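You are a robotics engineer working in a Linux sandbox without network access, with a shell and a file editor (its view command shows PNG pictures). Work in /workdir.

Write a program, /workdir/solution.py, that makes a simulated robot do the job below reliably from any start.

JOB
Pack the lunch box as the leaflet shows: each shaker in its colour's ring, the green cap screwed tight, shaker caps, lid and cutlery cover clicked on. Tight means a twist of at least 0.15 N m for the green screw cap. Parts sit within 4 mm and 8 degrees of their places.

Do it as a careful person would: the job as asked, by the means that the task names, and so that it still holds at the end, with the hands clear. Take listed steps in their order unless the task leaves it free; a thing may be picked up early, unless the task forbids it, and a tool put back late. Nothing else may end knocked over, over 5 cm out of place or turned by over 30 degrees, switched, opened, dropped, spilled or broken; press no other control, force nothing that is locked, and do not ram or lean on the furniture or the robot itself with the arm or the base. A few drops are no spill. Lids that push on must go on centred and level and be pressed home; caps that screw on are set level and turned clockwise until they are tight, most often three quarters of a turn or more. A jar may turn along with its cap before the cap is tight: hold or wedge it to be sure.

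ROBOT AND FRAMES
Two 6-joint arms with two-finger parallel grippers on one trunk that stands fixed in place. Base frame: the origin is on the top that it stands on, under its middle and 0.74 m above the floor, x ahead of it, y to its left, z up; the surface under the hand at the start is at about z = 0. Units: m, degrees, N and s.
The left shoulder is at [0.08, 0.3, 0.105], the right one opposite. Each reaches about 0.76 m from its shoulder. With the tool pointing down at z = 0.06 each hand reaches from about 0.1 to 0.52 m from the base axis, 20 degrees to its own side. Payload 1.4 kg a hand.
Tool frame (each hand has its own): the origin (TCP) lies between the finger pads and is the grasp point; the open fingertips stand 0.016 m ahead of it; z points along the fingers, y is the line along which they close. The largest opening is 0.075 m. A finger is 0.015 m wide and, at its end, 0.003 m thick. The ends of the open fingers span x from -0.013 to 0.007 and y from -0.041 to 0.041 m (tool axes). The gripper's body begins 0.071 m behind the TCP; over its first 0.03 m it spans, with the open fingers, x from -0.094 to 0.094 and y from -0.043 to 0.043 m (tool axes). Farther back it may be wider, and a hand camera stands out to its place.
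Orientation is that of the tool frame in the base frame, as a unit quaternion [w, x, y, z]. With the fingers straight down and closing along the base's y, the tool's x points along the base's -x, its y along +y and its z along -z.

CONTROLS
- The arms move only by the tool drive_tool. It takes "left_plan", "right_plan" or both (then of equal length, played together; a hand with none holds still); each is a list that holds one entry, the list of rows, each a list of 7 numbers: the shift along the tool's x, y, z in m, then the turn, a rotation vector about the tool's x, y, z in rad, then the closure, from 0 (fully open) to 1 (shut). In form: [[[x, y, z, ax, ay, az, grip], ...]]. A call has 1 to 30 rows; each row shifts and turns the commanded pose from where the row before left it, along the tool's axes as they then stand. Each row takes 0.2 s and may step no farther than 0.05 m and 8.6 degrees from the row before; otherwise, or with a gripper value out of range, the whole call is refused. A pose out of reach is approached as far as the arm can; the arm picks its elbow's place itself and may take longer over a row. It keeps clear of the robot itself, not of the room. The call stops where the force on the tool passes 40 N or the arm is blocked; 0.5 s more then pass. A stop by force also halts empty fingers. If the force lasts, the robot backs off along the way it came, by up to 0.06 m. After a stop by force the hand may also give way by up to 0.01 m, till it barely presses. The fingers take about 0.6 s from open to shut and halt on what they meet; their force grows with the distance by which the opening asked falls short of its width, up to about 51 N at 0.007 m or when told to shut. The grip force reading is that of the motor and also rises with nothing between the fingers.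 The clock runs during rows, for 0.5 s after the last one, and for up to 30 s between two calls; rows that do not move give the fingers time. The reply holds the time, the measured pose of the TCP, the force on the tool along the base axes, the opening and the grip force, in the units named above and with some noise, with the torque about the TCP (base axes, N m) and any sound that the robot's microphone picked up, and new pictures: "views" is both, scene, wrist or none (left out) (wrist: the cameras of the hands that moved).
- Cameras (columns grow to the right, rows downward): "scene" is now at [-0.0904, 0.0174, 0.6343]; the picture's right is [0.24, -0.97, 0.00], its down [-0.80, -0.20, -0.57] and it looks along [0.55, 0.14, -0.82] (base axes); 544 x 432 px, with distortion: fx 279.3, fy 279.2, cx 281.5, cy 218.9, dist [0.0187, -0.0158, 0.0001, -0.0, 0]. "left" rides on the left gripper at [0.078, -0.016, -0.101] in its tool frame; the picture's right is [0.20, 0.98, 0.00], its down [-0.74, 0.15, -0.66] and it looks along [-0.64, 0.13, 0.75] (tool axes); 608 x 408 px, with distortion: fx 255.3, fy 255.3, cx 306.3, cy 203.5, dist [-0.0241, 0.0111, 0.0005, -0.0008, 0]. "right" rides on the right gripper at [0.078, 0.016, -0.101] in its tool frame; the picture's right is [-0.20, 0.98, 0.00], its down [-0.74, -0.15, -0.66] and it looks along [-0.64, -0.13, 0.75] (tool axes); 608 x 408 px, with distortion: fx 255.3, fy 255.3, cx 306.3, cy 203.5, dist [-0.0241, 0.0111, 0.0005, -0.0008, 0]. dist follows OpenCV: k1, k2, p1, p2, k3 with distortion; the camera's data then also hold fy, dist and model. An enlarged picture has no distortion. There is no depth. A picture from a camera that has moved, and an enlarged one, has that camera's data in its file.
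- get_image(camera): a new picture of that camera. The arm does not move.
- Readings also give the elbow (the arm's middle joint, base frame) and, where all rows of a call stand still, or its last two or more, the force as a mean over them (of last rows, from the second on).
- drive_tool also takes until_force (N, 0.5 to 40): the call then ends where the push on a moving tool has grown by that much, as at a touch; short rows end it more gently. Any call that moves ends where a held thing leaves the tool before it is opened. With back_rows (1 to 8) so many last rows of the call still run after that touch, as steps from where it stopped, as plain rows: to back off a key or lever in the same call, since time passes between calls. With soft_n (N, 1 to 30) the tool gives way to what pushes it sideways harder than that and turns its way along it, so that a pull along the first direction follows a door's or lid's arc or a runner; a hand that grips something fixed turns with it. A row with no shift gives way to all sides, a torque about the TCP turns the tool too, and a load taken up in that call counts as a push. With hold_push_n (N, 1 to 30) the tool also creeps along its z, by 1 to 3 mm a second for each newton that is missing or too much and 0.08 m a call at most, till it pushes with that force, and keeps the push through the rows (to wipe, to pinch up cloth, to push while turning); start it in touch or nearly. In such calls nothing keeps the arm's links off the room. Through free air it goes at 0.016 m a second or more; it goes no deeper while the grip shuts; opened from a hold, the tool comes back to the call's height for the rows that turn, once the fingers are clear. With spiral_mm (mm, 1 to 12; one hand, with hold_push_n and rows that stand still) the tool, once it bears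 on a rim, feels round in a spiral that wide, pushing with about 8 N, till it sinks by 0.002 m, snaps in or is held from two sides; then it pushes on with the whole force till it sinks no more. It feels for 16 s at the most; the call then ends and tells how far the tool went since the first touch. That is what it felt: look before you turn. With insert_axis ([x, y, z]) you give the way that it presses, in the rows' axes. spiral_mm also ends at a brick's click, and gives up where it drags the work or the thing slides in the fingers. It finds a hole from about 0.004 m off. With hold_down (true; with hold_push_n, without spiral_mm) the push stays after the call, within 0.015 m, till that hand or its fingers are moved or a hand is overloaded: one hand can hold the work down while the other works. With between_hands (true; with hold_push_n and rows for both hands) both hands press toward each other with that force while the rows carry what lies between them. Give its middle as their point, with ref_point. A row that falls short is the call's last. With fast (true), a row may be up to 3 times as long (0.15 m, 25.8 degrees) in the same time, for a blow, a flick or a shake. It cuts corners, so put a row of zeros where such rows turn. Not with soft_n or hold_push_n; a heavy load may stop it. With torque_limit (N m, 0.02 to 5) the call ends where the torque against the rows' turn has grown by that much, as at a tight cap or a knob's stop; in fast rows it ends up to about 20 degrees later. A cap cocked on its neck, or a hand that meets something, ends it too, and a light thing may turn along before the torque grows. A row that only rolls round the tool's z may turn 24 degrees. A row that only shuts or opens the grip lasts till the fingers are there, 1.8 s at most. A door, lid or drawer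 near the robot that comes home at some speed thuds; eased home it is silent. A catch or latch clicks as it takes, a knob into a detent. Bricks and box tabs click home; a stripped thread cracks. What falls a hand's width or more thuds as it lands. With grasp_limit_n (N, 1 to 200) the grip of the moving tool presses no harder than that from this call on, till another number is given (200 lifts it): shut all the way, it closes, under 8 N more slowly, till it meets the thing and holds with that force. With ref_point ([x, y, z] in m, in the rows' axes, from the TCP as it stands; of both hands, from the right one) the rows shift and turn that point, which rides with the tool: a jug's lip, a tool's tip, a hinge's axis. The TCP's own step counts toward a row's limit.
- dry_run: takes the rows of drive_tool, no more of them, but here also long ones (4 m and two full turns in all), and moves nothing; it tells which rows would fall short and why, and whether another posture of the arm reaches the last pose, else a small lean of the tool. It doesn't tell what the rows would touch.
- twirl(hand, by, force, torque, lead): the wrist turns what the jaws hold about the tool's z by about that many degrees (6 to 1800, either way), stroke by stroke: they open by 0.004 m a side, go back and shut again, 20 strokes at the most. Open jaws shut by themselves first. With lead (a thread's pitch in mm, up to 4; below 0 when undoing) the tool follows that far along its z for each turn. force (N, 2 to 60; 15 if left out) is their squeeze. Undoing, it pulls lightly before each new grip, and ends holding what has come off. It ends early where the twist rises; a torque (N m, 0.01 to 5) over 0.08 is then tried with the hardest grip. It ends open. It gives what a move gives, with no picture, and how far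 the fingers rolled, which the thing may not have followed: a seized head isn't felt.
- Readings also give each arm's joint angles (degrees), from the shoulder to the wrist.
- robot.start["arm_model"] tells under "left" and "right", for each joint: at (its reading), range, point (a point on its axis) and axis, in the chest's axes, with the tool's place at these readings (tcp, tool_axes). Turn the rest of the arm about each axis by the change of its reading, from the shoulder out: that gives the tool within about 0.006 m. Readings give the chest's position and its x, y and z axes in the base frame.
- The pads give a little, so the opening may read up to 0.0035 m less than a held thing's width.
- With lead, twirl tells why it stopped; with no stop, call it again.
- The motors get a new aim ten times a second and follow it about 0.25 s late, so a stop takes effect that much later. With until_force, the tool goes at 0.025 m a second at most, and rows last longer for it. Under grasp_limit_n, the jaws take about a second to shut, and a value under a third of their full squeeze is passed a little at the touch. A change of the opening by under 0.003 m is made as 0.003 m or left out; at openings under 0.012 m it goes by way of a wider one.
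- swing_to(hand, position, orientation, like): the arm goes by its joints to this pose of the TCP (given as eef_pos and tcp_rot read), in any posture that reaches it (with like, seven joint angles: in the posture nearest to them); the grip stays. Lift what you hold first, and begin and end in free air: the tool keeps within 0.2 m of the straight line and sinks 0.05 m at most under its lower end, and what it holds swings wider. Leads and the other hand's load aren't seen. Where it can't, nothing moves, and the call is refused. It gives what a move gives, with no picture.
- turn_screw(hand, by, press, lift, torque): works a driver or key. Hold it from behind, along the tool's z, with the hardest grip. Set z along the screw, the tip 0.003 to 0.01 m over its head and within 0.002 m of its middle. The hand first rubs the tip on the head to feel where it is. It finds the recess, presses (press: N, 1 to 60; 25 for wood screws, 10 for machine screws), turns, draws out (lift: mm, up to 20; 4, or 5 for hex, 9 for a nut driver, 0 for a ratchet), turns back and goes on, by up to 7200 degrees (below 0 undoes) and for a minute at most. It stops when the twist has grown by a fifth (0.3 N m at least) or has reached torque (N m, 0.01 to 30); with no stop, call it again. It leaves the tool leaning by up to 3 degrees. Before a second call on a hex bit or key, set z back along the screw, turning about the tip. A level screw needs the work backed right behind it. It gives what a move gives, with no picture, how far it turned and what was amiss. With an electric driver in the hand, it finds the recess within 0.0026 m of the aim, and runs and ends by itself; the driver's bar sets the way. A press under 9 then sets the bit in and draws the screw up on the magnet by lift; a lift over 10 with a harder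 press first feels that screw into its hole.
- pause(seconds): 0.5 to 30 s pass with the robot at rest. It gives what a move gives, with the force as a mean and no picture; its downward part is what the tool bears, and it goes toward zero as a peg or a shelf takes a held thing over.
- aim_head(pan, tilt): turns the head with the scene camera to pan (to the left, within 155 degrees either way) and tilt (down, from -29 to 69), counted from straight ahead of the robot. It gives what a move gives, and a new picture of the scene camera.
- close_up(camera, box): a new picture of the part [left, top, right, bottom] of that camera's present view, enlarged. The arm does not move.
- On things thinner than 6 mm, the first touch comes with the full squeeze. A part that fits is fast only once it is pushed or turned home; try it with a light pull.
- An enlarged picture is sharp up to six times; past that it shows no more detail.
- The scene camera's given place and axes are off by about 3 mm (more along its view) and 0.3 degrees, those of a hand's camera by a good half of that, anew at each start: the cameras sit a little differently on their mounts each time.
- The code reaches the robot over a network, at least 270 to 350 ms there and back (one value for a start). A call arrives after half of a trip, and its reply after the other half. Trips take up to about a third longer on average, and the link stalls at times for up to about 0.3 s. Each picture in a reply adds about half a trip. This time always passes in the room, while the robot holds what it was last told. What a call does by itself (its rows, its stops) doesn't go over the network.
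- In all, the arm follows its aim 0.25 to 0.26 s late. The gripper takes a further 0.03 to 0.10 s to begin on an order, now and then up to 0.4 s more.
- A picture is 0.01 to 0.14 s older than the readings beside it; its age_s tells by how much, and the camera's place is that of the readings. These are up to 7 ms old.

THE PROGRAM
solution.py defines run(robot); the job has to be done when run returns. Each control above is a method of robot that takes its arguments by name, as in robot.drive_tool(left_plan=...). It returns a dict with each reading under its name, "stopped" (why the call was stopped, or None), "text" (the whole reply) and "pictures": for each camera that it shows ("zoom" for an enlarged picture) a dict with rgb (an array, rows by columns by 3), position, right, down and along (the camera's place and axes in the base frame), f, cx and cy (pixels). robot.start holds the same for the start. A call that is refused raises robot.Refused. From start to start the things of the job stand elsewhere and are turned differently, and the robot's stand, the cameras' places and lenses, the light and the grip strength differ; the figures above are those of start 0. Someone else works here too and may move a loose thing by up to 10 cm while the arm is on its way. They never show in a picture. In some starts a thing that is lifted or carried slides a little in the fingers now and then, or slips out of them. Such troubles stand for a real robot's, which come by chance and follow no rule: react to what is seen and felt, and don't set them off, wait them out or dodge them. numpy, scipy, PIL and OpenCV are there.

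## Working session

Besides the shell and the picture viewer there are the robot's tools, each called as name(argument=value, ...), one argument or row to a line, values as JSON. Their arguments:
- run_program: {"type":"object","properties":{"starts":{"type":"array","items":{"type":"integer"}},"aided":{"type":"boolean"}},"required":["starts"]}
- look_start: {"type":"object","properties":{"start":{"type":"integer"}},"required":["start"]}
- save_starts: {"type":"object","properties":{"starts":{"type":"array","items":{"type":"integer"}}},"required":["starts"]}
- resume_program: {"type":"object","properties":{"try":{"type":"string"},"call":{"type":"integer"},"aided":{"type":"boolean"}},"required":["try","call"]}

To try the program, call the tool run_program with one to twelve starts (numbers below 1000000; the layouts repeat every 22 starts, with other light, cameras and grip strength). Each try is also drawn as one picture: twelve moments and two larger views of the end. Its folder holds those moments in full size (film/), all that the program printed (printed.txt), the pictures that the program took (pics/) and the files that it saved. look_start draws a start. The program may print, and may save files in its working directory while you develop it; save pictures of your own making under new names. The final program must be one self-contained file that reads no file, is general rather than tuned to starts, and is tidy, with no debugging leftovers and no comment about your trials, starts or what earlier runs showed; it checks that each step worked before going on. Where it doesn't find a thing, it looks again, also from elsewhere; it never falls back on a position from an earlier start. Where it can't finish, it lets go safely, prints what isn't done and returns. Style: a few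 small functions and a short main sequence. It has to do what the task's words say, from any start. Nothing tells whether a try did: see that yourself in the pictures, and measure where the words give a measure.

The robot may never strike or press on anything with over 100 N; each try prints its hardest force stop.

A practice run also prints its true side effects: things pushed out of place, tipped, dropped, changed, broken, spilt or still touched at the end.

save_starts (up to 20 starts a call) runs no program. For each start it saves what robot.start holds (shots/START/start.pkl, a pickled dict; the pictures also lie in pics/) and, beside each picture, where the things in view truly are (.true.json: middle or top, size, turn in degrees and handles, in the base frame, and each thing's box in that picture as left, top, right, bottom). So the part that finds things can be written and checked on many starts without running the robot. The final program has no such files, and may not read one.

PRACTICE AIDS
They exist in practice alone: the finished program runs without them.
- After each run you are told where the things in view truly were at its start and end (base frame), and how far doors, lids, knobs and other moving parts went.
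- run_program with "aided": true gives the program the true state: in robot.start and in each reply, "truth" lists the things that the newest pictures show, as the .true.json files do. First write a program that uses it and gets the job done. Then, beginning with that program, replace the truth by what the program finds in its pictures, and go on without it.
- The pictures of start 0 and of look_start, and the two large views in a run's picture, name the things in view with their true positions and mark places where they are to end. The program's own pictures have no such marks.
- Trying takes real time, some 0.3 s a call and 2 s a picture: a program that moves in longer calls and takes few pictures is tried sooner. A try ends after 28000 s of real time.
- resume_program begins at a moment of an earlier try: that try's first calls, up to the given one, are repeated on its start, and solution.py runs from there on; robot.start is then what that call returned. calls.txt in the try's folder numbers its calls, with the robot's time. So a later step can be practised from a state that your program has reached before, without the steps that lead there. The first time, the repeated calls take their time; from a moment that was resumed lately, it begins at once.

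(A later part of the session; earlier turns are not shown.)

```bash
cd /workdir; cat src/l_moves.py
```

```text
# ---------------------------------------------------------------- keeping track of things

def refit(scene, part, view, loose, span, pivot=None):
    return Fit([view], part.kind.solids, part.pose, loose, span, scene.bodies(part), pivot, 1500 if part.kind.radius > 70 else 500)


def freedom(part, sideways):
    """How far a part that lies by itself may be from where it is thought to be."""
    height = 10 if part.adrift else 2.5 if part.kind.soft else 1.2
    tilt = 0 if not part.kind.period else 4 if part.adrift or part.kind is FRITTATA else 0.3
    return sideways, sideways, height, tilt, tilt, 3 if part.kind.period else 0


def locate(scene, part, view):
    """Finds a part in a picture, where it was or else round about, and first what it rides on. Gives how far it was off."""
    expected, root, last = part.pose, part.root, part.root.pose
    fit = refit(scene, root, view, freedom(root, 2 * root.doubt), 2 + 2 * root.doubt)
    if fit.score < 0.7:  # In an unusual posture the arm misjudges its height.
        wide = refit(scene, root, view, np.maximum(freedom(root, 7), (0, 0, 6, 0, 0, 0)), 12)
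        note('  wide', root.name, round(fit.score, 2), round(wide.score, 2), twist(inv(root.pose) @ wide.pose).round(1))
        fit = wide if wide.score > fit.score + 0.12 else fit
    if fit.score < 0.65 and (at := pick_out(scene, root, [view], root.pose[:2, 3], 140)) is not None:
        note('  search', root.name, round(fit.score, 2), fit.count, twist(inv(root.pose) @ at).round(1))
        root.put(at)
        fit = max(fit, refit(scene, root, view, freedom(root, 3), 4), key=lambda each: each.score)
    if fit.score < (0.48 if apart(fit.pose, last) < 8 else 0.62):
        note('  lost', root.name, round(fit.score, 2), fit.count)
        root.put(last)
        root.lose()
        raise Trouble(f'the {root.name} is not where it was')
    root.put(fit.pose)
    root.doubt = 1.5
    note('  locate', root.name, round(fit.score, 2), fit.count, twist(inv(expected) @ part.pose).round(1))
    if part is not root:
        part.put(refit(scene, part, view, (0.5, 0.5, 0.3, 0, 0, 0), 2).pose, part.carrier)
    return norm((part.pose - expected)[:3, 3])


def keep_up(scene, view):
    """Follows the loose things in a picture that someone has moved."""
    for part in scene.loose():
        if part.known and not part.kind.thin and in_sight(view, part, 300):
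            fit = refit(scene, part, view, freedom(part, 2 * part.doubt), 2 + 2 * part.doubt)
            if fit.score < 0.35 and fit.count > 25 and (at := pick_out(scene, part, [view], part.pose[:2, 3], 120)) is not None:
                note('  moved', part.name, round(fit.score, 2), twist(inv(part.pose) @ at).round(1))
                part.put(at)
                part.doubt = 3


def check_hold(scene, part):
    """Finds how a part lies in the fingers. Gives whether the picture bears that out."""
    arm, kind = part.carrier, part.kind
    view = arm.look(part.hem if kind.radius < 70 else None)
    tilts = (1, 2, 1) if kind.height > 20 or kind.period else (0, 0, 0)
    loose = (2.5, 0.8, 0, 0, 0, 0) if kind is TOMATO else (2.5, 0.8, 2.5, *tilts)
    fit = refit(scene, part, view, loose, 5, arm.pose)
    if fit.score < 0.7:
        wide = refit(scene, part, view, np.multiply(loose, (3, 1, 3, 1, 4, 1)), 12, arm.pose)
        fit = wide if wide.score > max(fit.score + 0.2, 0.65) else fit
    if not kind.period and not kind.soft and norm(fit.pose[:3, 3] - view.eye) < norm(part.pose[:3, 3] - view.eye) - 1:
        fit = refit(scene, part, view, (2.5, 0.8, 0.3, *tilts), 5, arm.pose @ turn(y=-38))  # Nothing slides toward the camera.
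    scene.robot.keep(view, part, fit)
    note('  in hand', part.name, round(fit.score, 2), fit.count, twist(inv(arm.pose) @ fit.pose @ inv(part.offset)).round(1))
    if fit.score > 0.45:
        part.put(fit.pose, arm)
    return fit.score > 0.45 or kind is TOMATO


def sight_along(scene, part):
    """Finds a held divider by its top edge and near end. Gives whether its line is as it was, as it isn't after a slide."""
    arm, before = part.carrier, part.pose
    corner = np.array([part.kind.points[:, 0].min(), 0, part.kind.height])
    view = arm.look(carried(before, corner + [(x, 0, z) for x in (-12, 45) for z in (0, -36)]))
    for loose, span in (((0, 1, 0, 0.3, 0, 0.5), 4), ((6, 0, 0, 0, 0, 0), 12), ((1, 0.5, 0, 0.3, 0, 0.5), 3)):
        fit = refit(scene, part, view, loose, span, before @ shift(*part.hold.grasp[:3, 3]))
        part.put(fit.pose, arm)
    along, aside, _ = carried(inv(before) @ fit.pose, corner) - corner
    scene.robot.keep(view, part, fit, before)
    note('  along', part.name, round(fit.score, 2), fit.count, round(along, 2), round(aside, 2), twist(inv(before) @ fit.pose).round(1))
    return fit.score > 0.6 and abs(aside) < 0.5


def blur(scene, arm, part, tool):
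    """How loosely a picture taken with the tool at this pose would pin a part down."""
    view, held = copy(arm.frame), held_by(scene, arm)
    view.pose = tool @ arm.mount
    view.screens = hand_bodies(tool, arm.opening) + ([(held.kind.solids, tool @ held.offset)] if held else [])
    outline = Outline(view, part.kind.solids[:1], part.pose, most=150)
    if outline.coloured.sum() < 15:
        return np.inf
    slope = outline.misses(part.pose)[1][outline.coloured]
    doubt = np.diag(inv(slope.T @ slope * min(20 / len(slope), 0.5) + np.diag([0.1, 0.1, 1, 5, 5, 1])))
    return np.sqrt(doubt[0] + doubt[1] + doubt[5] * np.radians(part.kind.radius) ** 2 * bool(part.kind.period))


def look_at(scene, arm, part, above, onward=SINK):
    """A picture of a part from a pose over it, or from the best pose near by if that one shows it badly."""
    best, middle = (blur(scene, arm, part, above) if ease(arm, above, arm.gape) > 0 else np.inf, above), level(above)
    note('  blur', part.name, round(best[0], 2))
    if best[0] > (1 if part.kind.thin else 1.7):
        attitudes = [inv(middle) @ above] + [turn(x=180)] * (not held_by(scene, arm))
        tools = [middle @ turn(z=spin) @ shift(*aside) @ attitude for attitude in attitudes for spin in (0, 40, -40, 80, -80)
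                 for aside in product((0, -50, 60, 150), (0, 70, -70, 150, -150), (15, 70))]
        gaps = room(scene, tools, *outfit(scene, arm), held_by(scene, arm))
        options = [(blur(scene, arm, part, tool) + norm(twist(inv(above) @ tool)) / 500, tool)
                   for tool, gap in zip(tools, gaps) if gap > 10 and ease(arm, tool, arm.gape) > 3]
        best = min([best, *options], key=lambda option: option[0])
        note('  side view', round(best[0], 2), twist(inv(middle) @ best[1] @ inv(above) @ middle).round())
    travel(scene, arm, best[1], onward=onward)
    view = arm.look()
    keep_up(scene, view)
    return view


def seek(scene, parts):
    """Finds those of some parts that are missing: from the head, with the arms in two postures, then from the hands."""
    def missing():
        return [part for part in parts if not part.known]

    for posture in (PARKED, TUCKED):
        if missing():
            for arm in scene.arms:
                stow(scene, arm, posture)
            survey(scene, missing())
    for arm in scene.arms:
        for tool in viewpoints(scene, arm, [part for part in scene.parts.values() if part.known], 10) if missing() else ():
            if missing():
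                travel(scene, arm, tool)
                view = arm.look()
                for part in missing():
                    if (at := pick_out(scene, part, [view], view.eye[:2], 400)) is not None:
                        part.put(at)
    if missing():
        raise Trouble('not found: ' + ', '.join(part.name for part in missing()))


# ---------------------------------------------------------------- picking up and putting down

def poise(scene, part, at, hold):
    """The tool's pose for a hold on a part at a pose, and the pose clear above that."""
    cost, tool = stance(scene, part, at, hold)
    if cost > 130:
        raise Trouble(f'the {hold.arm.hand} hand cannot get there with the {part.name}')
    return tool, shift(z=headroom(scene, part, at)) @ tool


def widest(scene, part, hold, tool):
    """The opening that leaves the fingers most play between a part and what is round it."""
    def play(opening):
        gap = room(scene, [tool, shift(z=12) @ tool], *hand_points(hold.arm.hand, opening), part).min()
        return min(gap + 1, (opening - hold.width) / 2) + 0.03 * opening

    return max(np.minimum(hold.gape + np.arange(0, 13, 2), WIDEST), key=play)


def approach(scene, part, hold):
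    """Brings the open hand over a part, following it if it has been moved. Gives the tool's pose for the grip."""
    arm, off = hold.arm, np.inf
    for _ in range(6):
        tool, above = poise(scene, part, level(part.pose), hold)
        if off > 15:
            arm.closure = 1 - min(hold.gape + 25, WIDEST) / WIDEST
            off = locate(scene, part, look_at(scene, arm, part, above))
            continue
        arm.closure = 1 - widest(scene, part, hold, tool) / WIDEST
        travel(scene, arm, above, 1.5)
        if part.kind.thin or blur(scene, arm, part, arm.pose) > 3:
            return tool
        before = level(part.pose)
        off = locate(scene, part, arm.look(part.hem if part.kind.radius < 70 else None))
        if off < 3:
            return level(part.pose) @ inv(before) @ tool
    raise Trouble(f'the {part.name} does not keep its place')


def has(hold):
    """Whether the fingers feel something that fits a hold."""
    return hold.arm.clench > 0.7 and hold.arm.opening > max(hold.width - 4.5, 1.2)


def attach(scene, part, hold, tool):
    """Counts a part as held, by fingers that were to close at the pose `tool`."""
    miss = inv(hold.arm.pose) @ tool
    part.carrier, part.offset, part.hold, part.adrift = hold.arm, shift(miss[0, 3], 0, miss[2, 3]) @ inv(hold.grasp), hold, False
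    if part.kind.thin:
        sight_along(scene, part)


def clasp(part, hold):
    """Shuts the fingers on a part. On a soft one they go only just past its width, and farther if they feel too little."""
    if not part.kind.soft:
        return hold.arm.grip(0, part.kind.force)
    for depth in (0.7, 1.0, 1.3, 1.6):
        hold.arm.grip(hold.width - depth, part.kind.force)
        note('  clasp', depth, round(hold.arm.opening, 1), hold.arm.clench)
        if hold.arm.clench > 1.7:
            return
        hold.arm.grip(hold.gape, part.kind.force)


def take(scene, part, hold):
    """Takes hold of a part where it lies."""
    arm = hold.arm
    part.failures.append((arm.hand, hold.tilt))
    tool = approach(scene, part, hold)
    arm.settle(tool)
    clasp(part, hold)
    note('  grasp', part.name, twist(inv(tool) @ arm.pose).round(1), 'opening', round(arm.opening, 1), hold.width, arm.clench)
    if not has(hold) or arm.opening > hold.width + (6 if part.kind is FRITTATA else 2.5) + abs(hold.sway) / 2:
        arm.grip(hold.gape + 10)
        arm.slide(shift(z=headroom(scene, part, part.pose)) @ tool)
        raise Trouble(f'the fingers missed the {part.name}')
    part.failures.pop()
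    part.origin = level(part.pose)
    attach(scene, part, hold, tool)


def fetch(scene, part, hold):
    """Picks a part up and lifts it clear."""
    take(scene, part, hold)
    hold.arm.slide(shift(z=headroom(scene, part, part.pose)) @ hold.arm.tool(hold.arm.goal))
    if not has(hold):
        raise Trouble(f'the {part.name} has slipped out')


def let_go(scene, part, carrier=None):
    """Opens the fingers a little and draws them up."""
    arm = part.carrier
    arm.relax()
    part.put(part.pose, carrier)
    arm.grip(part.hold.gape, part.kind.force)
    arm.slide(shift(z=headroom(scene, part, part.pose)) @ arm.tool(arm.goal))


def set_down(scene, part, spot):
    """Puts a held part down."""
    arm = part.carrier
    tool, above = poise(scene, part, spot, part.hold)
    travel(scene, arm, above, 0.8 if part.kind.thin else np.inf)
    if not part.hold.sway and not part.kind.thin:
        check_hold(scene, part)
    tool = tool @ inv(part.hold.grasp) @ inv(part.offset)
    arm.settle(tool)
    let_go(scene, part)
    part.put(level(part.pose, spot[2, 3]))
    part.doubt = 3


def regrip(scene, part):
    """Stands a divider that has slid in the fingers on the table, which sets it level, and takes it anew."""
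    arm, hold = part.carrier, part.hold
    spots = sorted(free_spots(scene, part), key=lambda spot: stretch(arm, spot[:3, 3], 250, 370) + 0.1 * apart(spot, part.pose))
    if not spots:
        raise Trouble(f'there is no room to take the {part.name} anew')
    tool, above = poise(scene, part, min(spots[:40], key=lambda spot: stance(scene, part, spot, hold)[0]), hold)
    note('  regrip', twist(tool @ inv(hold.grasp)).round())
    arm.slide(shift(z=35) @ arm.tool(arm.goal))
    travel(scene, arm, shift(z=85) @ tool)
    arm.slide(shift(z=-3) @ tool, 4)
    arm.relax()
    arm.grip(13)
    arm.settle(tool)
    arm.grip(0, part.kind.force)
    if not has(hold):
        raise Trouble(f'the {part.name} has fallen over')
    attach(scene, part, hold, tool)
    arm.slide(above)


def free_hands(scene, but=None):
    """After trouble: puts back what a hand still holds, and gives up as lost what it doesn't hold any more."""
    for arm in scene.arms:
        if part := held_by(scene, arm):
            arm.relax()
            if not has(part.hold):
                part.lose(0)
                arm.grip(WIDEST)
            elif part is not but:
                set_down(scene, part, part.origin)


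def draw_near(scene, part):
    """Draws a part that no hand can take toward the nearer arm, with the shut fingertips pressing on a corner of its top."""
    arm = min(scene.arms, key=lambda each: norm(part.pose[:3, 3] - foot(each.hand)))
    top, options = part.kind.solids[0].points.max(0), []
    for corner in carried(part.pose, [np.maximum(top - (14, 12, 0), 0) * (i, j, 1) for i in (-1, 1) for j in (-1, 1)]):
        outward = heading(corner - foot(arm.hand))
        for tilt, roll, veer in product((25, 35, 45, 52, 58), (0, 90, -90), (0, 25, -25)):
            tool = pose(corner, (0, 0, outward)) @ turn(y=-tilt) @ DOWN @ pose((0, 0, -16), (0, 0, roll))
            pull = turn(z=outward + veer) @ shift(x=-110) @ turn(z=-outward - veer)
            tools = [shift(z=35) @ tool, shift(z=-4) @ tool, pull @ tool]
            if min(ease(arm, each, 0) for each in tools) > 2:
                gap = min(room(scene, tools, *hand_points(arm.hand, 0), part).min(),
                          room(scene, [pull @ part.pose @ shift(z=12)], part.kind.hem * (1, 1, 0), np.full(len(part.kind.hem), 8), part)[0])
                options.append((tilt / 10 + abs(veer) / 20 + max(8 - gap, 0), tools[0], pull))
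    if not options or part.kind.thin:
        raise Trouble(f'no hand can get at the {part.name}')
    _, above, pull = min(options, key=lambda option: option[0])
    before = level(part.pose)
    note('draw', _, arm.solve(above).round(), above[:3, 3].round(), pull[:2, 3].round())
    if locate(scene, part, look_at(scene, arm, part, above)) < 15:
        above = level(part.pose) @ inv(before) @ above
        arm.grip(0, 50)
        travel(scene, arm, above, 3)
        arm.slide(shift(z=-35) @ above, 4)
        arm.press(6)
        arm.slide(pull @ arm.tool(arm.goal), 6)
        arm.relax()
        arm.slide(shift(z=40) @ arm.tool(arm.goal))
        part.put(pull @ part.pose)
        part.failures.clear()
        locate(scene, part, look_at(scene, arm, part, arm.tool(arm.goal)))


def shove_plan(scene, cost):
    """A hold on the box and a pose to slide it to by that hold, where it costs clearly less than now; or None."""
    box = scene['box']
    inside = [part for part in scene.parts.values() if part.root is box]
    start, takes = level(box.pose, 0), rated(scene, box, level(box.pose, 0), holds(scene, box))
    moves = np.array(list(product(range(-108, 109, 12), range(-108, 109, 12), range(-100, 101, 10))))
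    moves = moves[norm(moves[:, :2], axis=1) < 115]
    costs = cost(np.array([start @ pose((x, y, 0), (0, 0, angle)) for x, y, angle in moves])) + 0.1 * norm(moves, axis=1)
    rim = np.concatenate([np.c_[BOX.solids[0].rim(80)[0], np.full(80, z)] for z in (5, 16)])
    least = min(room(scene, [start], rim, np.zeros(len(rim)), *inside)[0], 8) - 1
    for x, y, angle in moves[np.argsort(costs)[:(costs < 0.7 * cost(start[None])[0]).sum()]]:
        way = np.array([start @ pose((share * x, share * y, 0), (0, 0, share * angle)) for share in np.linspace(1, 0, 9)])
        if all(room(scene, part, rim, np.zeros(len(rim)), *inside).min() > gap for part, gap in ((way[:1], 12), (way, least))):
            for _, hold in takes[:8]:
                tools = way @ hold.grasp
                if min(ease(hold.arm, tool, hold.gape) for tool in [shift(z=35) @ tools[0], *tools]) > 2 and \
                        room(scene, tools, *hand_points(hold.arm.hand, hold.gape), *inside).min() > 5:
                    return hold, way[0]


def make_room(scene, places):
    """Slides the box by its wall, if places in it lie too near an arm's foot or too far from both."""
    box = scene['box']

    def awkward(poses):
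        points = places @ poses[:, :3, :3].transpose(0, 2, 1) + poses[:, None, :3, 3]
        return np.min([stretch(arm, points, 190, 400) for arm in scene.arms], 0).max(1)

    if awkward(box.pose[None])[0] > 28 and (found := shove_plan(scene, awkward)):
        (hold, end), start = found, box.pose
        note('room', twist(inv(start) @ end).round(), awkward(np.array([start, end])).round(), hold.arm.hand, hold.tilt)
        take(scene, box, hold)
        try:
            if apart(box.pose, start) < 10:
                way = twist(inv(level(box.pose)) @ level(end, box.pose[2, 3] + 0.5))
                hold.arm.follow([hold.arm.solve(level(box.pose) @ pose(share * way[:3], share * way[3:]) @ inv(box.offset))
                                 for share in np.linspace(0, 1, 40)[1:]])
        finally:
            let_go(scene, box)
        box.put(level(box.pose, 0))
        box.doubt = 3


# ---------------------------------------------------------------- fitting parts

def slant(part, target):
    """The direction in which a part goes in at first."""
    return target[:3, :3] @ (-6.6 * part.kind.thin, 0, -10)


def aim_at(scene, part, step):
    """Carries a part over its place and measures both. Gives the part's target, turned as suits the hand."""
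    arm, base = part.carrier, scene[step.base]
    for _ in range(4):
        tool, above = poise(scene, part, base.pose @ step.offset, part.hold)
        offset = inv(base.pose) @ tool @ inv(part.hold.grasp)
        view = look_at(scene, arm, base.root, above, slant(part, base.pose @ offset))
        if not has(part.hold) or not part.kind.thin and not check_hold(scene, part):
            raise Trouble(f'the {part.name} has slipped in the fingers')
        before = base.pose
        off = locate(scene, base, view)
        if part.kind is LID and off < 5:
            base.put(before)
        if off < 15:
            if not part.kind.thin or sight_along(scene, part):
                return base.pose @ offset
            regrip(scene, part)
    raise Trouble(f'the {part.name} cannot be lined up with the {base.name}')


def rest(part, target):
    return part.pose[2, 3] - target[2, 3] < 5.5


def seat(part, target):
    part.carrier.press(5)
    return rest(part, target)


def click(part, target):
    """Presses a part home, harder and harder, till it snaps."""
    arm = part.carrier
    for force in (5, 12, 18, 24, 30, 35, 41):
        if arm.snapped or not -12 < part.pose[2, 3] - target[2, 3] < {5: 20, 12: 7}.get(force, 2.8):
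            break
        try:
            arm.press(force)
        except Trouble:
            break
        note('  press', force, twist(inv(target) @ part.pose).round(1))
    return arm.snapped


def stroke(part, target, grasp, force):
    """Turns a held cap once under a push, and takes a new grip for the next turn. Gives the torque that it took."""
    arm, torque = part.carrier, 0
    with suppress(Trouble):
        arm.press(force)
        arm.slide(target @ turn(z=-STROKE) @ grasp, 4)
        torque = arm.torque
        note('  turn', force, arm.torque, round(twist(arm.pose @ inv(arm.tool(arm.goal)))[5], 2), twist(inv(target) @ part.pose).round(1), arm.robot.last[arm.hand + '_contact_force'])
    return torque


def screw(part, target):
    """Screws a cap on in short strokes, pressing so that its pot stays put, till the wrist feels that it is tight."""
    arm, torques = part.carrier, [0, 0]
    arm.press(5)
    if part.pose[2, 3] - target[2, 3] > 8:
        return False
    grasp = shift(z=1.5) @ inv(level(part.pose)) @ arm.pose
    for count in range(18):
        torques.append(stroke(part, target, grasp, 26 if torques[-1] > 0.12 or count > 11 else 14))
        if min(torques[-2:]) > 0.13 and torques[-1] > 0.28 or min(torques[-4:]) > 0.16:
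            return True
        arm.relax()
        arm.grip(part.hold.width + 7)
        arm.slide(target @ turn(z=STROKE) @ grasp, 8)
        arm.grip(0, part.kind.force)
    return False


def lower(arm, tools):
    """Takes the tool through some poses and onto the last. Gives whether it got there without being held up."""
    for tool in tools[:-1]:
        arm.slide(tool, 3)
        note('    at', twist(inv(tool) @ arm.pose).round(1))
        if arm.pose[2, 3] > tool[2, 3] + 9:
            return False
    arm.settle(tools[-1])
    return True


def insert(scene, part, step):
    """Lowers a held part into its place and makes it fast. Tries a little beside it where it catches on a rim."""
    arm = part.carrier
    for nudge in (0, 0, 2, -2):
        target = aim_at(scene, part, step) @ shift(*(0, 0.7 * nudge) if part.kind.thin else (nudge, 0))
        tools = [target @ offset @ inv(part.offset) for offset in (*way_in(part.kind), shift())]
        above = shift(z=max(target[2, 3] + headroom(scene, part, target) - (tools[0] @ part.offset)[2, 3], 0)) @ tools[0]
        travel(scene, arm, above, 0.8, slant(part, target))
        arm.snapped = False
        if lower(arm, tools) and step.finish(part, target):
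            note('  down', twist(inv(target) @ part.pose).round(1))
            return
        note('  caught', twist(inv(target) @ part.pose).round(1))
        arm.relax()
        arm.slide(above)
        scene[step.base].root.doubt = 4
        if part.kind.thin:
            regrip(scene, part)
    part.failures.append((arm.hand, part.hold.tilt))
    raise Trouble(f'the {part.name} does not go into its place')


def measure(scene, step, view):
    """Where a picture shows a part that has been put in, and whether that is off its place."""
    part, base = scene[step.part], scene[step.base]
    tilt = 0 if part.kind is TOMATO else 2
    fit = refit(scene, part, view, (2.5, 2.5, 1, tilt, tilt, 4 if part.kind.period else 0), 6)
    off = twist(inv(part.like(base.pose @ step.offset)) @ fit.pose)
    note('  verify', part.name, round(fit.score, 2), fit.count, off.round(1))
    if fit.count < 25:
        return part.pose, False
    return fit.pose, fit.score < 0.35 or norm(off[:3]) > 3.3 or norm(off[3:]) > 6.5


def verify(scene, step):
    """Looks at a part with the hand that put it in, and counts it as loose again if it isn't in its place."""
    part, base = scene[step.part], scene[step.base]
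    view = look_at(scene, part.hold.arm, part, base.pose @ part.lookout)
    locate(scene, base, view)
    at, amiss = measure(scene, step, view)
    if amiss:
        at, amiss = measure(scene, step, part.hold.arm.look(part.hem))
    if amiss:
        scene.done.discard(part.name)
        part.put(at)
        part.adrift, part.doubt = True, 5
        raise Trouble(f'the {part.name} does not sit right')
    if step.finish is rest:
        part.put(level(at), base)
```

```bash
cd /workdir; cat src/m_job.py; cat dev/harness.py dev/wrapper.py dev/build.py dev/brief.py dev/sh.sh
```

```text
# ---------------------------------------------------------------- the job

# What goes where, in the leaflet's order: the part, its base, its pose on the base, and how it is made fast.
Step = namedtuple('Step', 'part base offset finish')
STEPS = [
    Step('long divider', 'box', shift(z=FLOOR), seat),
    Step('short divider', 'box', pose((0, 0, FLOOR), (0, 0, 90)), seat),
    Step('frittata 1', 'box', shift(-81.5, -ROW, FLOOR), rest),
    Step('frittata 2', 'box', shift(-30.5, -ROW, FLOOR), rest),
    Step('ice pack', 'box', shift(-55.75, ROW, FLOOR), rest),
    *(Step(f'tomato {k + 1}', 'box', shift(x, -ROW, FLOOR), rest) for k, x in enumerate(SEATS_X)),
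    Step('pepper shaker', 'box', shift(PEPPER_X, ROW, FLOOR), seat),
    Step('salt shaker', 'box', shift(SALT_X, ROW, FLOOR), seat),
    Step('pot', 'box', shift(POT_X, ROW, FLOOR), seat),
    Step('black cap', 'pepper shaker', shift(z=36), click),
    Step('white cap', 'salt shaker', shift(z=36), click),
    Step('green cap', 'pot', shift(z=34), screw),
    Step('lid', 'box', shift(z=34), click),
    Step('spoon', 'lid', shift(0, 13.3, 25), rest),
    Step('fork', 'lid', shift(0, -13.3, 25), rest),
    Step('cover', 'lid', shift(z=32.5), click),
]


def get_ready(scene):
    """Finds the things, and measures the arms' errors on them."""
    for arm in scene.arms:
        stow(scene, arm, PARKED)
    survey(scene, scene.parts.values())
    scene.stake_out()
    scene['box'].period = 180
    for arm in scene.arms:
        calibrate(scene, arm)
    with suppress(Trouble):
        seek(scene, scene.loose())


def inspect(scene, base):
    """Looks from the head whether what lies loose in a base is still in its place, and closer where it seems not to be."""
    for arm in scene.arms:
        stow(scene, arm, PARKED)
    view, = head_view(scene, heading(base.pose[:, 3] - HEAD), lambda whole: [whole.crop(base.hem)])
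    before, base.doubt = base.pose, 5
    moved = locate(scene, base, view) > 15
    doubtful = [step for step in STEPS if step.base == base.name and step.finish is rest and measure(scene, step, view)[1]]
    base.put(base.pose if moved else before)
    base.doubt = 7 if moved else 2
    for step in doubtful:
        verify(scene, step)


def bring(scene, step):
    """Gets a part into a hand that can take it to its place, by way of the table if it needs another hold."""
    part, base = scene[step.part], scene[step.base]
    for _ in range(5):
        hold, spot = plan(scene, part, base.pose @ step.offset)
        if hold is None or part.kind is COVER and hold.tilt > 40 and part.failures:
            draw_near(scene, part)
            continue
        if part.kind is LID and spot is None:  # The lid in the hand will hide most of the box.
            locate(scene, base, look_at(scene, hold.arm, base, poise(scene, part, base.pose @ step.offset, hold)[1]))
        fetch(scene, part, hold)
        if spot is None:
            return
        set_down(scene, part, spot)
    raise Trouble(f'the {part.name} needs too many holds')


def pack(scene, step):
    """Takes one part to its place."""
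    part, base = scene[step.part], scene[step.base]
    if part.carrier not in scene.arms:
        if part.kind in (LID, COVER):
            inspect(scene, base)
        elif base.kind is BOX:
            make_room(scene, np.array([each.offset[:3, 3] for each in STEPS if each.base == 'box' and each.part not in scene.done]))
        bring(scene, step)
    insert(scene, part, step)
    let_go(scene, part, base)
    part.put(part.like(base.pose @ step.offset), base)
    scene.done.add(part.name)
    if part.kind is LID:
        part.put(base.pose @ step.offset)
        base.put(base.pose, part)
    elif step.finish in (rest, seat):
        part.lookout = inv(base.pose) @ part.hold.arm.tool(part.hold.arm.goal)
        verify(scene, step)


def work(scene):
    """Does the steps in their order, each again after trouble, till all are done or one has failed too often."""
    troubles = []
    while (step := next((step for step in STEPS if step.part not in scene.done), None)) and troubles.count(step.part) < 7:
        note('---', step.part, '#', scene.robot.n)
        for arm in scene.arms:
            arm.aim = None
        try:
            free_hands(scene, scene[step.part].kind.thin and scene[step.part])
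            seek(scene, [scene[step.base].root, scene[step.part]])
            pack(scene, step)
            scene.robot.mark(scene, step)
        except (Trouble, ValueError, scene.robot.Refused) as trouble:
            note(*[] if isinstance(trouble, Trouble) else [__import__('traceback').format_exc()])
            print('Trouble:', trouble)
            troubles.append(step.part)


def finish(scene):
    """Empties the hands, takes them clear, and tells what is left."""
    for _ in range(3):
        try:
            free_hands(scene)
            for arm in scene.arms:
                stow(scene, arm)
            break
        except (Trouble, ValueError, scene.robot.Refused) as trouble:
            print('Trouble:', trouble)
    left = [step.part for step in STEPS if step.part not in scene.done]
    print('Not done: ' + ', '.join(left) if left else 'The lunch box is packed.')


def run(robot):
    scene = Scene(robot)
    try:
        get_ready(scene)
        work(scene)
    except Exception as trouble:
        print('Trouble:', trouble)
    finish(scene)
"""Development wrapper: logs calls, saves fit overlays, pickles the scene at checkpoints."""
import sys,traceback,types
sys.path.insert(0,'/workdir/dev')
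import lib
from lib import *
G=lib.__dict__
LOG=open('log.txt','w',buffering=1)
def log(*a): print(*a,file=LOG)
KNOWN={'time','chest position','chest axes','head pan, tilt',''}
class Rec:
    def __init__(s,robot): s.r=robot; s.Refused=robot.Refused; s.start=robot.start; s.n=0; s.truth={}; s.log=[]; s.t=0; s.kept=[]; s.lags=[]; s.see(robot.start)
    scene=None; cap=1400
    def keep(s,view,part,fit,guess=None):
        v=copy(view); v.__dict__={k:x for k,x in v.__dict__.items() if k not in('smooth','tint','screens')}; v._likeness={}
        s.kept.append(dict(n=s.n,view=v,name=part.name,guess=fit.guess if guess is None else guess,hold=part.hold[1:],pose=fit.pose,tool=part.carrier.pose,hand=part.carrier.hand,parts={n:p.pose for n,p in s.scene.parts.items() if p.known},truth=dict(s.fresh)))
    def mark(s,scene,step):
        log('  TRUE',inbox(s,scene[step.part])); save(scene,step.part)
    def see(s,r):
        seen={}
        for t in r.get('truth') or []: seen.setdefault(t['name'],[]).append(t)
        s.truth.update(seen); s.fresh=seen
    def __getattr__(s,n):
        if n.startswith('__'): raise AttributeError(n)
        def f(**k):
            s.n+=1
            if s.n>s.cap: raise KeyboardInterrupt('cap')
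            r=getattr(s.r,n)(**k); s.see(r); s.last=r; s.t=r.get('time',s.t)
            s.log.append((s.n,n,{a:b for a,b in k.items()},{a:b for a,b in r.items() if a not in('pictures',)}))
            if n=='drive_tool' and s.scene:
                for a in s.scene.arms:
                    if a.hand+'_plan' in k: s.lags.append((s.n,a.hand,a.joints.copy(),joints_for(a.hand,reading(r,a.hand)),a.aim.copy(),a.goal.copy(),a.sense.copy(),0,a.push,len(k[a.hand+'_plan'][0])))
            if r.get('stopped'): log('#%d STOP'%s.n,r['stopped'])
            t=r.get('text','')
            for l in t.split('\n'):
                if l.split(':')[0] not in KNOWN and not l.startswith(('stops so far','stopped in','left_','right_','left joints','right joints')) and n in('drive_tool','swing_to'): log('#%d'%s.n,l[:200])
            return r
        return f
TRUE={'box':'lunch box','lid':'lunch box lid','cover':'cutlery cover','frittata':'frittata square','tomato':'orange tomato','pot':'dressing pot','green cap':'green screw cap','white cap':'white shaker cap','black cap':'black shaker cap','spoon':'travel spoon','fork':'travel fork'}
def true_of(R,part):
    n=part.name.rstrip(' 123'); T=[truth_pose(t) for t in R.truth.get(TRUE.get(n,n),[])]
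    return min(T,key=lambda t:norm(t[:3,3]-part.pose[:3,3])) if T and part.known else None
def err(R,part,at=None):
    t=true_of(R,part); at=part.pose if at is None else at
    if t is None: return None
    return np.r_[at[:3,3]-t[:3,3],wrapped(heading(at[:,0])-heading(t[:,0]),part.kind.period) if part.kind.period else 0].round(1)
def save(scene,name):
    ix={id(a):a.hand for a in scene.arms}; ix.update({id(p):p.name for p in scene.parts.values()})
    d=dict(n=scene.robot.n,origin=getattr(scene,'origin',os.getcwd()),arms=[{k:v for k,v in a.__dict__.items() if k not in('robot','frame')} for a in scene.arms],
      parts={n:dict({k:v for k,v in p.__dict__.items() if k not in('kind','carrier','hold')},carrier=ix.get(id(p.carrier))) for n,p in scene.parts.items()},
      scene={k:v for k,v in scene.__dict__.items() if k not in('robot','arms','parts')})
    pickle.dump(d,open('ck_%s.pkl'%name.replace(' ','_'),'wb')); log('== checkpoint',name,'call',scene.robot.n,'t',scene.robot.t,'cpu %.0f'%time.process_time())
def load(R,f):
    d=pickle.load(open(f,'rb')); scene=Scene.__new__(Scene); scene.robot=R; scene.arms=[]; scene.__dict__.update(d.get('scene',{})); scene.origin=d.get('origin',os.path.dirname(f))
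    for a in d['arms']:
        arm=Arm.__new__(Arm); arm.__dict__.update(push=0,refused=[],heard=''); arm.__dict__.update(a); arm.robot=R; scene.arms.append(arm)
        if 'frame' not in a: arm.frame=View(load_pic(scene.origin+'/pics/000_%s.png'%arm.hand))
        else: arm.frame=a['frame']
    scene.parts={n:Part(n,G['THINGS'][n]) for n in d['parts']}
    ix={a.hand:a for a in scene.arms}; ix.update(scene.parts)
    for n,p in d['parts'].items(): scene.parts[n].__dict__.update(p,carrier=ix.get(p['carrier']))
    if R is not None: R.n=d['n']; R.scene=scene
    return scene
def main(fn):
    def run(robot):
        R=Rec(robot); G['print']=G['note']=log
        try: fn(R)
        except BaseException: traceback.print_exc(file=LOG); print(traceback.format_exc()[-600:])
        pickle.dump(R.log,open('log.pkl','wb')); pickle.dump(R.lags,open('lags.pkl','wb')); pickle.dump([dict(k,view=k['view'].__dict__) for k in R.kept],open('kept.pkl','wb')); import resource; print('calls',R.n,'t',R.t,'cpu %.0f'%time.process_time(),'MB',resource.getrusage(0).ru_maxrss//1000)
    return run
# ---- overlays of every fit made through refit
_refit=G['refit']; os.makedirs('fits',exist_ok=True)
def refit(scene,part,view,*a,**k):
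    f=_refit(scene,part,view,*a,**k)
    if scene.robot is not None and getattr(f,'outlines',None):
        im=cv2.resize(view.rgb,None,fx=2,fy=2,interpolation=cv2.INTER_CUBIC); o=f.outlines[0]; P=view.pixels(carried(f.pose,o.points))*2+.5
        for p,c in zip(P,o.coloured): cv2.circle(im,(int(p[0]*16),int(p[1]*16)),14,(255,0,255) if c else (255,255,0),-1,cv2.LINE_AA,4)
        lo=np.maximum(P.min(0)-60,0).astype(int); hi=(P.max(0)+60).astype(int)
        refit.n+=1; cv2.imwrite('fits/%03d_%d_%s.jpg'%(scene.robot.n,refit.n%10,part.name.replace(' ','_')),im[lo[1]:hi[1],lo[0]:hi[0],::-1])
    return f
refit.n=0; G['refit']=refit
def inbox(R,part,base='lunch box'):
    n=part.name.rstrip(' 123'); T=R.truth.get(TRUE.get(n,n),[]); b=R.truth.get(base)
    if not T or not b or not part.known: return None
    t=min(T,key=lambda t:norm(truth_pose(t)[:3,3]-part.pose[:3,3]))
    return '%s tilt %s top %.0f%s'%(twist(inv(truth_pose(b[0]))@truth_pose(t))[[0,1,2,5]].round(1),t['tilt'],1000*t['foot_top_z'][1],'' if t['name'] in R.fresh and base in R.fresh else ' stale')
def survey_errors(R,scene):
    E={n:err(R,p) if p.known else 'MISSING' for n,p in scene.parts.items() if p.kind.holds}
    G_=[e for e in E.values() if isinstance(e,np.ndarray)]
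    if not G_: return [n for n,e in E.items() if isinstance(e,str)]
    m=np.median(G_,0)*(1,1,0,0)
    return m[:2],{n:e if isinstance(e,str) else (e-m).round() for n,e in E.items() if isinstance(e,str) or e is not None and abs(e-m).max()>4}
import sys; sys.path.insert(0,'/workdir/dev')
from harness import *
@main
def run(R):
    scene=R.scene=Scene(R)
    get_ready(scene); save(scene,'calibrated')
    R.aim_head(pan=heading(scene['box'].pose[:,3]-HEAD)*.6,tilt=55)
    log('survey',survey_errors(R,scene))
    work(scene); finish(scene)
"""Joins src into one self-contained solution.py without the development notes."""
import glob,re,sys
parts=[]
for f in sorted(glob.glob('/workdir/src/*.py')):
    parts.append(''.join(l for l in open(f) if not re.match(r'\s*(note\(|scene\.robot\.(keep|mark)\()',l)).strip('\n'))
s='\n\n\n'.join(parts)+'\n'; compile(s,'solution.py','exec')
assert not re.search(r'note\(|robot\.(last|n\b|keep|mark)|open\(',s)
open(sys.argv[1] if len(sys.argv)>1 else '/workdir/solution.py','w').write(s); print(len(s.splitlines()),'lines')
"""brief.py RUN [pattern]: one compact line a start; steps with nothing matching are shown by name only."""
import sys,re,glob
pat=sys.argv[2] if len(sys.argv)>2 else r'TROUBLE|Trouble|search|^#(?!\d+ heard: snap)|caught|Error|moved|room|draw|Not done|packed'
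for d in sorted(glob.glob('/workdir/runs/%s*'%sys.argv[1])):
    print('=====',d.split('/')[-1],end=' '); head=''; name=''
    for l in open(d+'/log.txt'):
        l=re.sub(r'\s+',' ',l.strip()).replace('[ ','[').replace(' ]',']').replace('. ',' ').replace('.]',']').replace("'",'').replace('array','')
        if l.startswith('---'): name=l[4:l.index('#')].strip(); head='\n '+l[4:]+':'
        elif l.startswith('survey'): print(l[:400],end='')
        elif re.search(pat,l): print(head,(l.replace(' '+name,'') if name else l)[:150],end=';'); head=''
    print()
L () 
{ 
    awk "/--- $2/{c++} c>=1" runs/$1/log.txt | sed 's/  */ /g' | grep -v "blur\| at \[" | head -${3:-40} | cut -c1-160
}
```

```bash
cd /workdir; python3 dev/brief.py 027; for s in 31 34 36 39 40 74 101; do echo == $s; grep TRUE runs/027_start$s/log.txt | sed 's/  */ /g' | cut -c7-60 | tr '\n' '|'; echo; done
```

```text
===== 027_start101 survey (([-3.2, -3.8]), {ice pack: ([-8., 2., -0., 1])})
 long divider # 85: room [-60 -36 -2 0 0 50] [77 0] left 0;
 ice pack # 201: Trouble: the left hand cannot get there with the;
 ice pack # 205: Trouble: the does not sit right;
 lid # 553: Trouble: the ice pack does not sit right;
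 ice pack # 570: Trouble: the fingers missed the;
 ice pack # 582: Trouble: the has slipped out;
 ice pack # 593: Trouble: not found:;
 cover # 855: draw 5.75 [-47 54 56 24 91 -89] [466 806 55] [-99 -49]; draw 5.75 [-45 61 43 30 91 -89] [495 806 56] [-100 -45]; Trouble: the left hand cannot get there with the;
 cover # 891: The lunch box is packed.;
===== 027_start31 survey (([3.2, -2.1]), {tomato 3: ([1., -0., 5., 0])})
 cover # 656: The lunch box is packed.;
===== 027_start34 survey (([-1 , 2.2]), {lid: ([-5., -8., 0., -0]), tomato 3: ([-0., 1., 5., 0])})
 long divider # 84: room [24 36 -0 0 -0 -40] [79 0] left 0;
 frittata 2 # 182: Trouble: the fingers missed the;
 frittata 2 # 200: moved 0.01 [-16.8 64.4 1.6 2.6 6.8 -6.3];
 spoon # 568: Trouble: the left hand cannot get there with the;
 cover # 641: The lunch box is packed.;
===== 027_start36 survey (([2.5, 4.5]), {lid: ([-4., 1., -0., -0]), tomato 2: ([2., 1., -5., 0])})
 long divider # 87: room [-24 -24 -0 0 -0 -50] [78 0] left 0;
 frittata 1 # 164: search 0.06 445 [27.5 -47.4 -1.3 0.7 -0.6 1];
 pot # 375: search box 0.65 517 [0.2 -0 -0 -0.2 0.5 -0.1];
 cover # 639: caught [-0.2 -1 5.6 0.8 0.2 -0.1]; Trouble: the has slipped in the fingers;
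 cover # 681: caught [-1.6 -1.5 3.5 -0.2 0.6 0.2]; The lunch box is packed.;
===== 027_start39 survey (([-3.8, -2.4]), {frittata 1: ([1., 1., -7., -1]), tomato 2: ([0., -0., -4., 0]), white cap: ([-5., -6., -0., 0])})
 frittata 1 # 142: moved 0.35 [-1.7 -15.1 6.7 -0 -0 4.6]; moved white cap 0.19 [11.7 2.6 0.1 -0 -0 -0]; Trouble: the does not sit right;
 frittata 1 # 171: #180 STOP stopped in row 3 (left hand): the held thing left the tool; the commanded pose is now the measured one;
 tomato 3 # 291: search box 0.61 627 [1.2 0.6 -0 0.1 0.6 0];
 cover # 640: #679 STOP stopped in row 1 (left hand): the force on the tool passed its limit at 42 N (the readings are from after the stop); the commanded pose is n; caught [-0.2 0.6 5.2 0.8 0.4 0.7]; caught [-0.2 -0.1 3.3 0.4 0.5 0.2]; #711 STOP stopped in row 1 (left hand): the force on the tool passed its limit at 41 N (the readings are from after the stop); the commanded pose is n; caught [0.6 0.5 4.8 1.1 0.3 0.8]; The lunch box is packed.;
===== 027_start40 survey (([-1.3, 0.9]), {ice pack: ([-5., 2., 0., 0]), frittata 2: ([2., 1., -4., -0]), pepper shaker: ([0., -5., 0., 0]), spoon: ([-1., 3., -6., -0]), fork: ([-1., 3., -5., -0])})
 long divider # 84: caught [-4.1 0 21.1 0.8 -0.4 -0.2]; search box 0.59 515 [6.7 -6.3 -0 0.1 0 -0.6];
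 frittata 2 # 190: #203 STOP stopped in row 3 (right hand): the held thing left the tool; the commanded pose is now the measured one; #206 STOP stopped in row 5 (right hand): the held thing left the tool; the commanded pose is now the measured one;
 green cap # 514: search box 0.64 489 [3.3 -0.4 -0 0.9 -0.1 -0.3];
 cover # 688: draw 4.354891368505282 [-23 42 67 43 93 -87] [542 573 53] [-96 -54]; The lunch box is packed.;
===== 027_start55 survey (([7.9, -3.3]), {box: ([2., 1., 0., 180])})
 long divider # 90: search box 0.45 700 [2.8 -0.1 0 0 -0 0.5];
 short divider # 121: search box 0.51 760 [-2.3 -1.4 -0 -0.2 -0.1 0.6]; moved box 0.34 [0.1 -1.1 0 -0.6 -0.2 -0.2]; search box 0.36 765 [-0 -0 -0 -0 -0 0]; Trouble: the box is not where it was;
 frittata 1 # 147: #182 STOP stopped in row 3 (right hand): the held thing left the tool; the commanded pose is now the measured one; #192 STOP stopped in row 1 (right hand): the held thing left the tool; the commanded pose is now the measured one; #196 STOP stopped in row 1 (right hand): the held thing left the tool; the commanded pose is now the measured one; search box 0.61 427 [82.9 -1.1 -0.3 -1.4 0.2 -0.8]; Trouble: the does not sit right;
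 frittata 1 # 204: Trouble: the does not sit right;
 frittata 1 # 231: caught [-2.7 -3.1 7.7 0.1 0.4 0.2]; caught [-0.2 -1.8 10.4 0.5 -0.8 0]; caught [0.7 -1.1 11.3 0.7 -0.5 -0.1]; caught [-0.6 -2 12 0.1 0.4 0.1]; Trouble: the does not go into its place;
 frittata 1 # 296: caught [-0.7 0.6 7.6 -0.7 0.5 -0.2]; caught [-0.7 -0.1 5.6 -0.6 0.5 -0.1]; caught [0.4 -0.1 6.6 -0.7 0.3 -0.1]; caught [0.3 -0.8 6.4 -0.8 0.2 -0.1]; Trouble: the does not go into its place;
 frittata 1 # 364: Trouble: the does not sit right;
 frittata 1 # 397: Trouble: the does not sit right;
 frittata 1 # 422: Trouble: the does not sit right; Not done:, frittata 2, ice pack, tomato 1, tomato 2, tomato 3, pepper shaker, salt shaker, pot, black cap, white cap, green cap, lid, spoon, fork, cov;
===== 027_start74 survey (([4.6, 1.5]), {tomato 3: ([0., -0., -4., 0])})
 frittata 2 # 173: #181 STOP stopped in row 3 (right hand): the held thing left the tool; the commanded pose is now the measured one;
 cover # 632: The lunch box is packed.;
== 31
[ 1. -1. 4. 0.] tilt 0 top 40|[ 0. 0. 4. 90.] tilt 0 top 40|[-79. -37. 4. 91.] tilt 0 top 34|[-29. -36. 4. 2.] tilt 0 top 34|[-55. 33. 4. 0.] tilt 0 top 40|[ 89. -36. 3. 7.] tilt 5 top 30|[ 23. -36. 2. 58.] tilt 8 top 31|[ 56. -36. -2. -72.] tilt 103 top 34|[ 95. 36. 4. 106.] tilt 0 top 47|[ 66. 36. 4. -27.] tilt 0 top 47|[ 28. 36. 4. -93.] tilt 0 top 48|[ 96. 37. 40. -49.] tilt 0 top 52|[66. 37. 40. 22.] tilt 0 top 52|[ 29. 36. 38. 168.] tilt 0 top 53|[-333. -95. 0. 6.] tilt 0 top 39 stale|[ 1. 12. 59. 0.] tilt 0 top 67|[ 0. -14. 59. 0.] tilt 0 top 67|[ 0. 0. 66. 180.] tilt 0 top 87|
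== 34
[ 0. 0. 4. -180.] tilt 0 top 40|[ 0. 0. 4. -90.] tilt 0 top 40|[-81.8 -38.4 4. 0. ] tilt 0 top 34|[-30.7 -38.2 4. -90. ] tilt 0 top 34|[-55.5 33.5 4. 179. ] tilt 0 top 40|[ 88.5 -37.7 3. 1. ] tilt 5 top 30|[ 23.1 -36.3 1. 136. ] tilt 13 top 32|[ 55.1 -37.1 -2. 58. ] tilt 30 top 35|[ 95.5 36. 4. -165. ] tilt 0 top 47|[ 66.4 35.6 4. -171. ] tilt 0 top 47|[ 28.2 35.1 4. 158. ] tilt 0 top 48|[ 437.9 -193.8 0. 63. ] tilt 0 top 12 stale|[ 66.4 35.6 40. -43. ] tilt 0 top 52|[ 28. 36.5 38. -33. ] tilt 0 top 53|[-280.8 85.5 0. 115. ] tilt 0 top 39 stale|[-0.3 12. 59. 0. ] tilt 0 top 67|[ -0.3 -12.8 59. -1. ] tilt 0 top 67|[ -0. -0. 66. -180.] tilt 0 top 87|
== 36
[0. 0. 4. 0.] tilt 0 top 40|[-0.6 0.8 4. 90. ] tilt 0 top 40|[-81.8 -34.7 4. 90. ] tilt 0 top 34|[-30. -34.3 4. 2. ] tilt 0 top 34|[ -57.1 36.9 4. -180. ] tilt 0 top 40|[ 87.8 -34.7 3. 58. ] tilt 5 top 29|[ 22.4 -36. 2. -60. ] tilt 8 top 30|[ 56.5 -36.2 1. -156. ] tilt 11 top 32|[ 95.5 37.1 4. -178. ] tilt 0 top 47|[65.7 36.8 4. 50. ] tilt 0 top 47|[ 28. 36.6 4. -21. ] tilt 0 top 48|[-158. 449.6 0. 56. ] tilt 0 top 12 stale|[ 67.1 36.7 40. -145. ] tilt 0 top 52|[28.7 35.8 38. 83. ] tilt 0 top 53|[ 216.2 -158. 0. 87. ] tilt 0 top 39 stale|[-1.6 14.3 59. 0. ] tilt 0 top 67|[ -1.8 -11.9 59. 0. ] tilt 0 top 67|[ 0. 0. 66. 1.] tilt 0 top 87|
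== 39
[ 1. -0. 4. 180.] tilt 0 top 40|[ -0. -1. 4. -90.] tilt 0 top 40|[-80.3 -37.2 4. -89. ] tilt 0 top 34|[-28.3 -38. 4. -92. ] tilt 0 top 34|[-54.8 34.9 4. -0. ] tilt 0 top 40|[ 89.8 -37.2 4. -133. ] tilt 2 top 29|[ 23.7 -36.9 4. 67. ] tilt 1 top 29|[ 56.7 -37. -3. -64. ] tilt 100 top 35|[ 96.3 35.7 4. -146. ] tilt 0 top 47|[67.3 35.7 4. 18. ] tilt 0 top 47|[ 29.2 35. 4. -86. ] tilt 0 top 48|[ 95.2 33.7 70. -95. ] tilt 1 top 83 stale|[ 67.3 35.7 40. -127. ] tilt 0 top 52|[ 29.3 36. 38. -67. ] tilt 0 top 53|[-245.7 -45.5 0. 85. ] tilt 0 top 39 stale|[-0.5 13. 59. -0. ] tilt 0 top 67|[ 0.5 -13. 59. -1. ] tilt 0 top 67|[ 0. 0. 66. -0.] tilt 0 top 87|
== 40
[1. 0.1 4. 1. ] tilt 0 top 40|[ 0. 0. 4. 90.] tilt 0 top 40|[-80.1 -39.2 4. 2. ] tilt 0 top 34|[ -29. -38.6 4. -179. ] tilt 0 top 34|[-54.2 34.1 4. 179. ] tilt 0 top 40|[ 88.3 -36.9 1. -56. ] tilt 12 top 31|[ 22.3 -36.2 1. 16. ] tilt 13 top 32|[ 55.3 -35.1 0. -71. ] tilt 14 top 32|[ 95.8 35.4 4. -50. ] tilt 0 top 47|[ 66.8 35.4 4. -34. ] tilt 0 top 47|[28.8 36. 4. 4. ] tilt 0 top 48|[150.9 6.3 0. 81. ] tilt 0 top 12 stale|[ 66.8 35.4 40. 115. ] tilt 0 top 52|[29.2 35.6 38. 49. ] tilt 0 top 53|[-308.9 -67.3 0. 127. ] tilt 0 top 39 stale|[ 0.3 13. 59. -0. ] tilt 0 top 67|[ -0.3 -13. 59. -0. ] tilt 0 top 67|[-0. 0. 66. 1.] tilt 0 top 87|
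== 74
[1. 1. 4. 0.] tilt 0 top 40|[ 0. 0. 4. 90.] tilt 0 top 40|[-80. -36. 4. -91.] tilt 0 top 34|[-28. -36. 4. -90.] tilt 0 top 34|[-55. 35. 4. 180.] tilt 0 top 40|[ 89. -36. 1. -91.] tilt 10 top 31|[ 25. -36. 3. -111.] tilt 2 top 29|[ 57. -36. 2. -152.] tilt 9 top 30|[ 96. 36. 4. 108.] tilt 0 top 47|[ 67. 35. 4. -149.] tilt 0 top 47|[30. 36. 4. 9.] tilt 0 top 48|[ 96. 36. 40. -169.] tilt 0 top 52|[ 67. 36. 40. -175.] tilt 0 top 52|[ 29. 36. 38. 117.] tilt 0 top 53|[-274. -39. 0. 14.] tilt 0 top 39 stale|[ 1. 12. 59. 0.] tilt 0 top 67|[ -1. -15. 59. -1.] tilt 0 top 67|[-407. 181. 0. -116.] tilt 0 top 21 stale|
== 101
[-0.7 0.7 4. -1. ] tilt 0 top 40|[ -0. -0. 4. -90.] tilt 0 top 40|[-79.3 -34.6 4. 90. ] tilt 0 top 34|[-29.1 -34.5 4. -0. ] tilt 0 top 34|[-53. 35.9 4. -1. ] tilt 0 top 40|[ 88.3 -36.6 4. 28. ] tilt 1 top 29|[ 22.5 -35.7 4. 31. ] tilt 1 top 29|[ 56.5 -36.5 4. 128. ] tilt 2 top 29|[ 97. 35.6 4. -159. ] tilt 0 top 47|[ 68. 35.8 4. -86. ] tilt 0 top 47|[ 29.1 35.9 4. -112. ] tilt 0 top 48|[ 566.3 -72.9 0. -128. ] tilt 0 top 12 stale|[68. 35.8 40. 41. ] tilt 0 top 52|[ 29.2 35.7 38. -150. ] tilt 0 top 53|[-54.3 35.6 4. 0. ] tilt 0 top 40|[-191.4 133.4 0. 24. ] tilt 0 top 39 stale|[ 0.9 14.2 59. 0. ] tilt 0 top 67|[ 1.1 -12. 59. 0. ] tilt 0 top 67|[ 0. 0. 66. 180.] tilt 0 top 87|
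```

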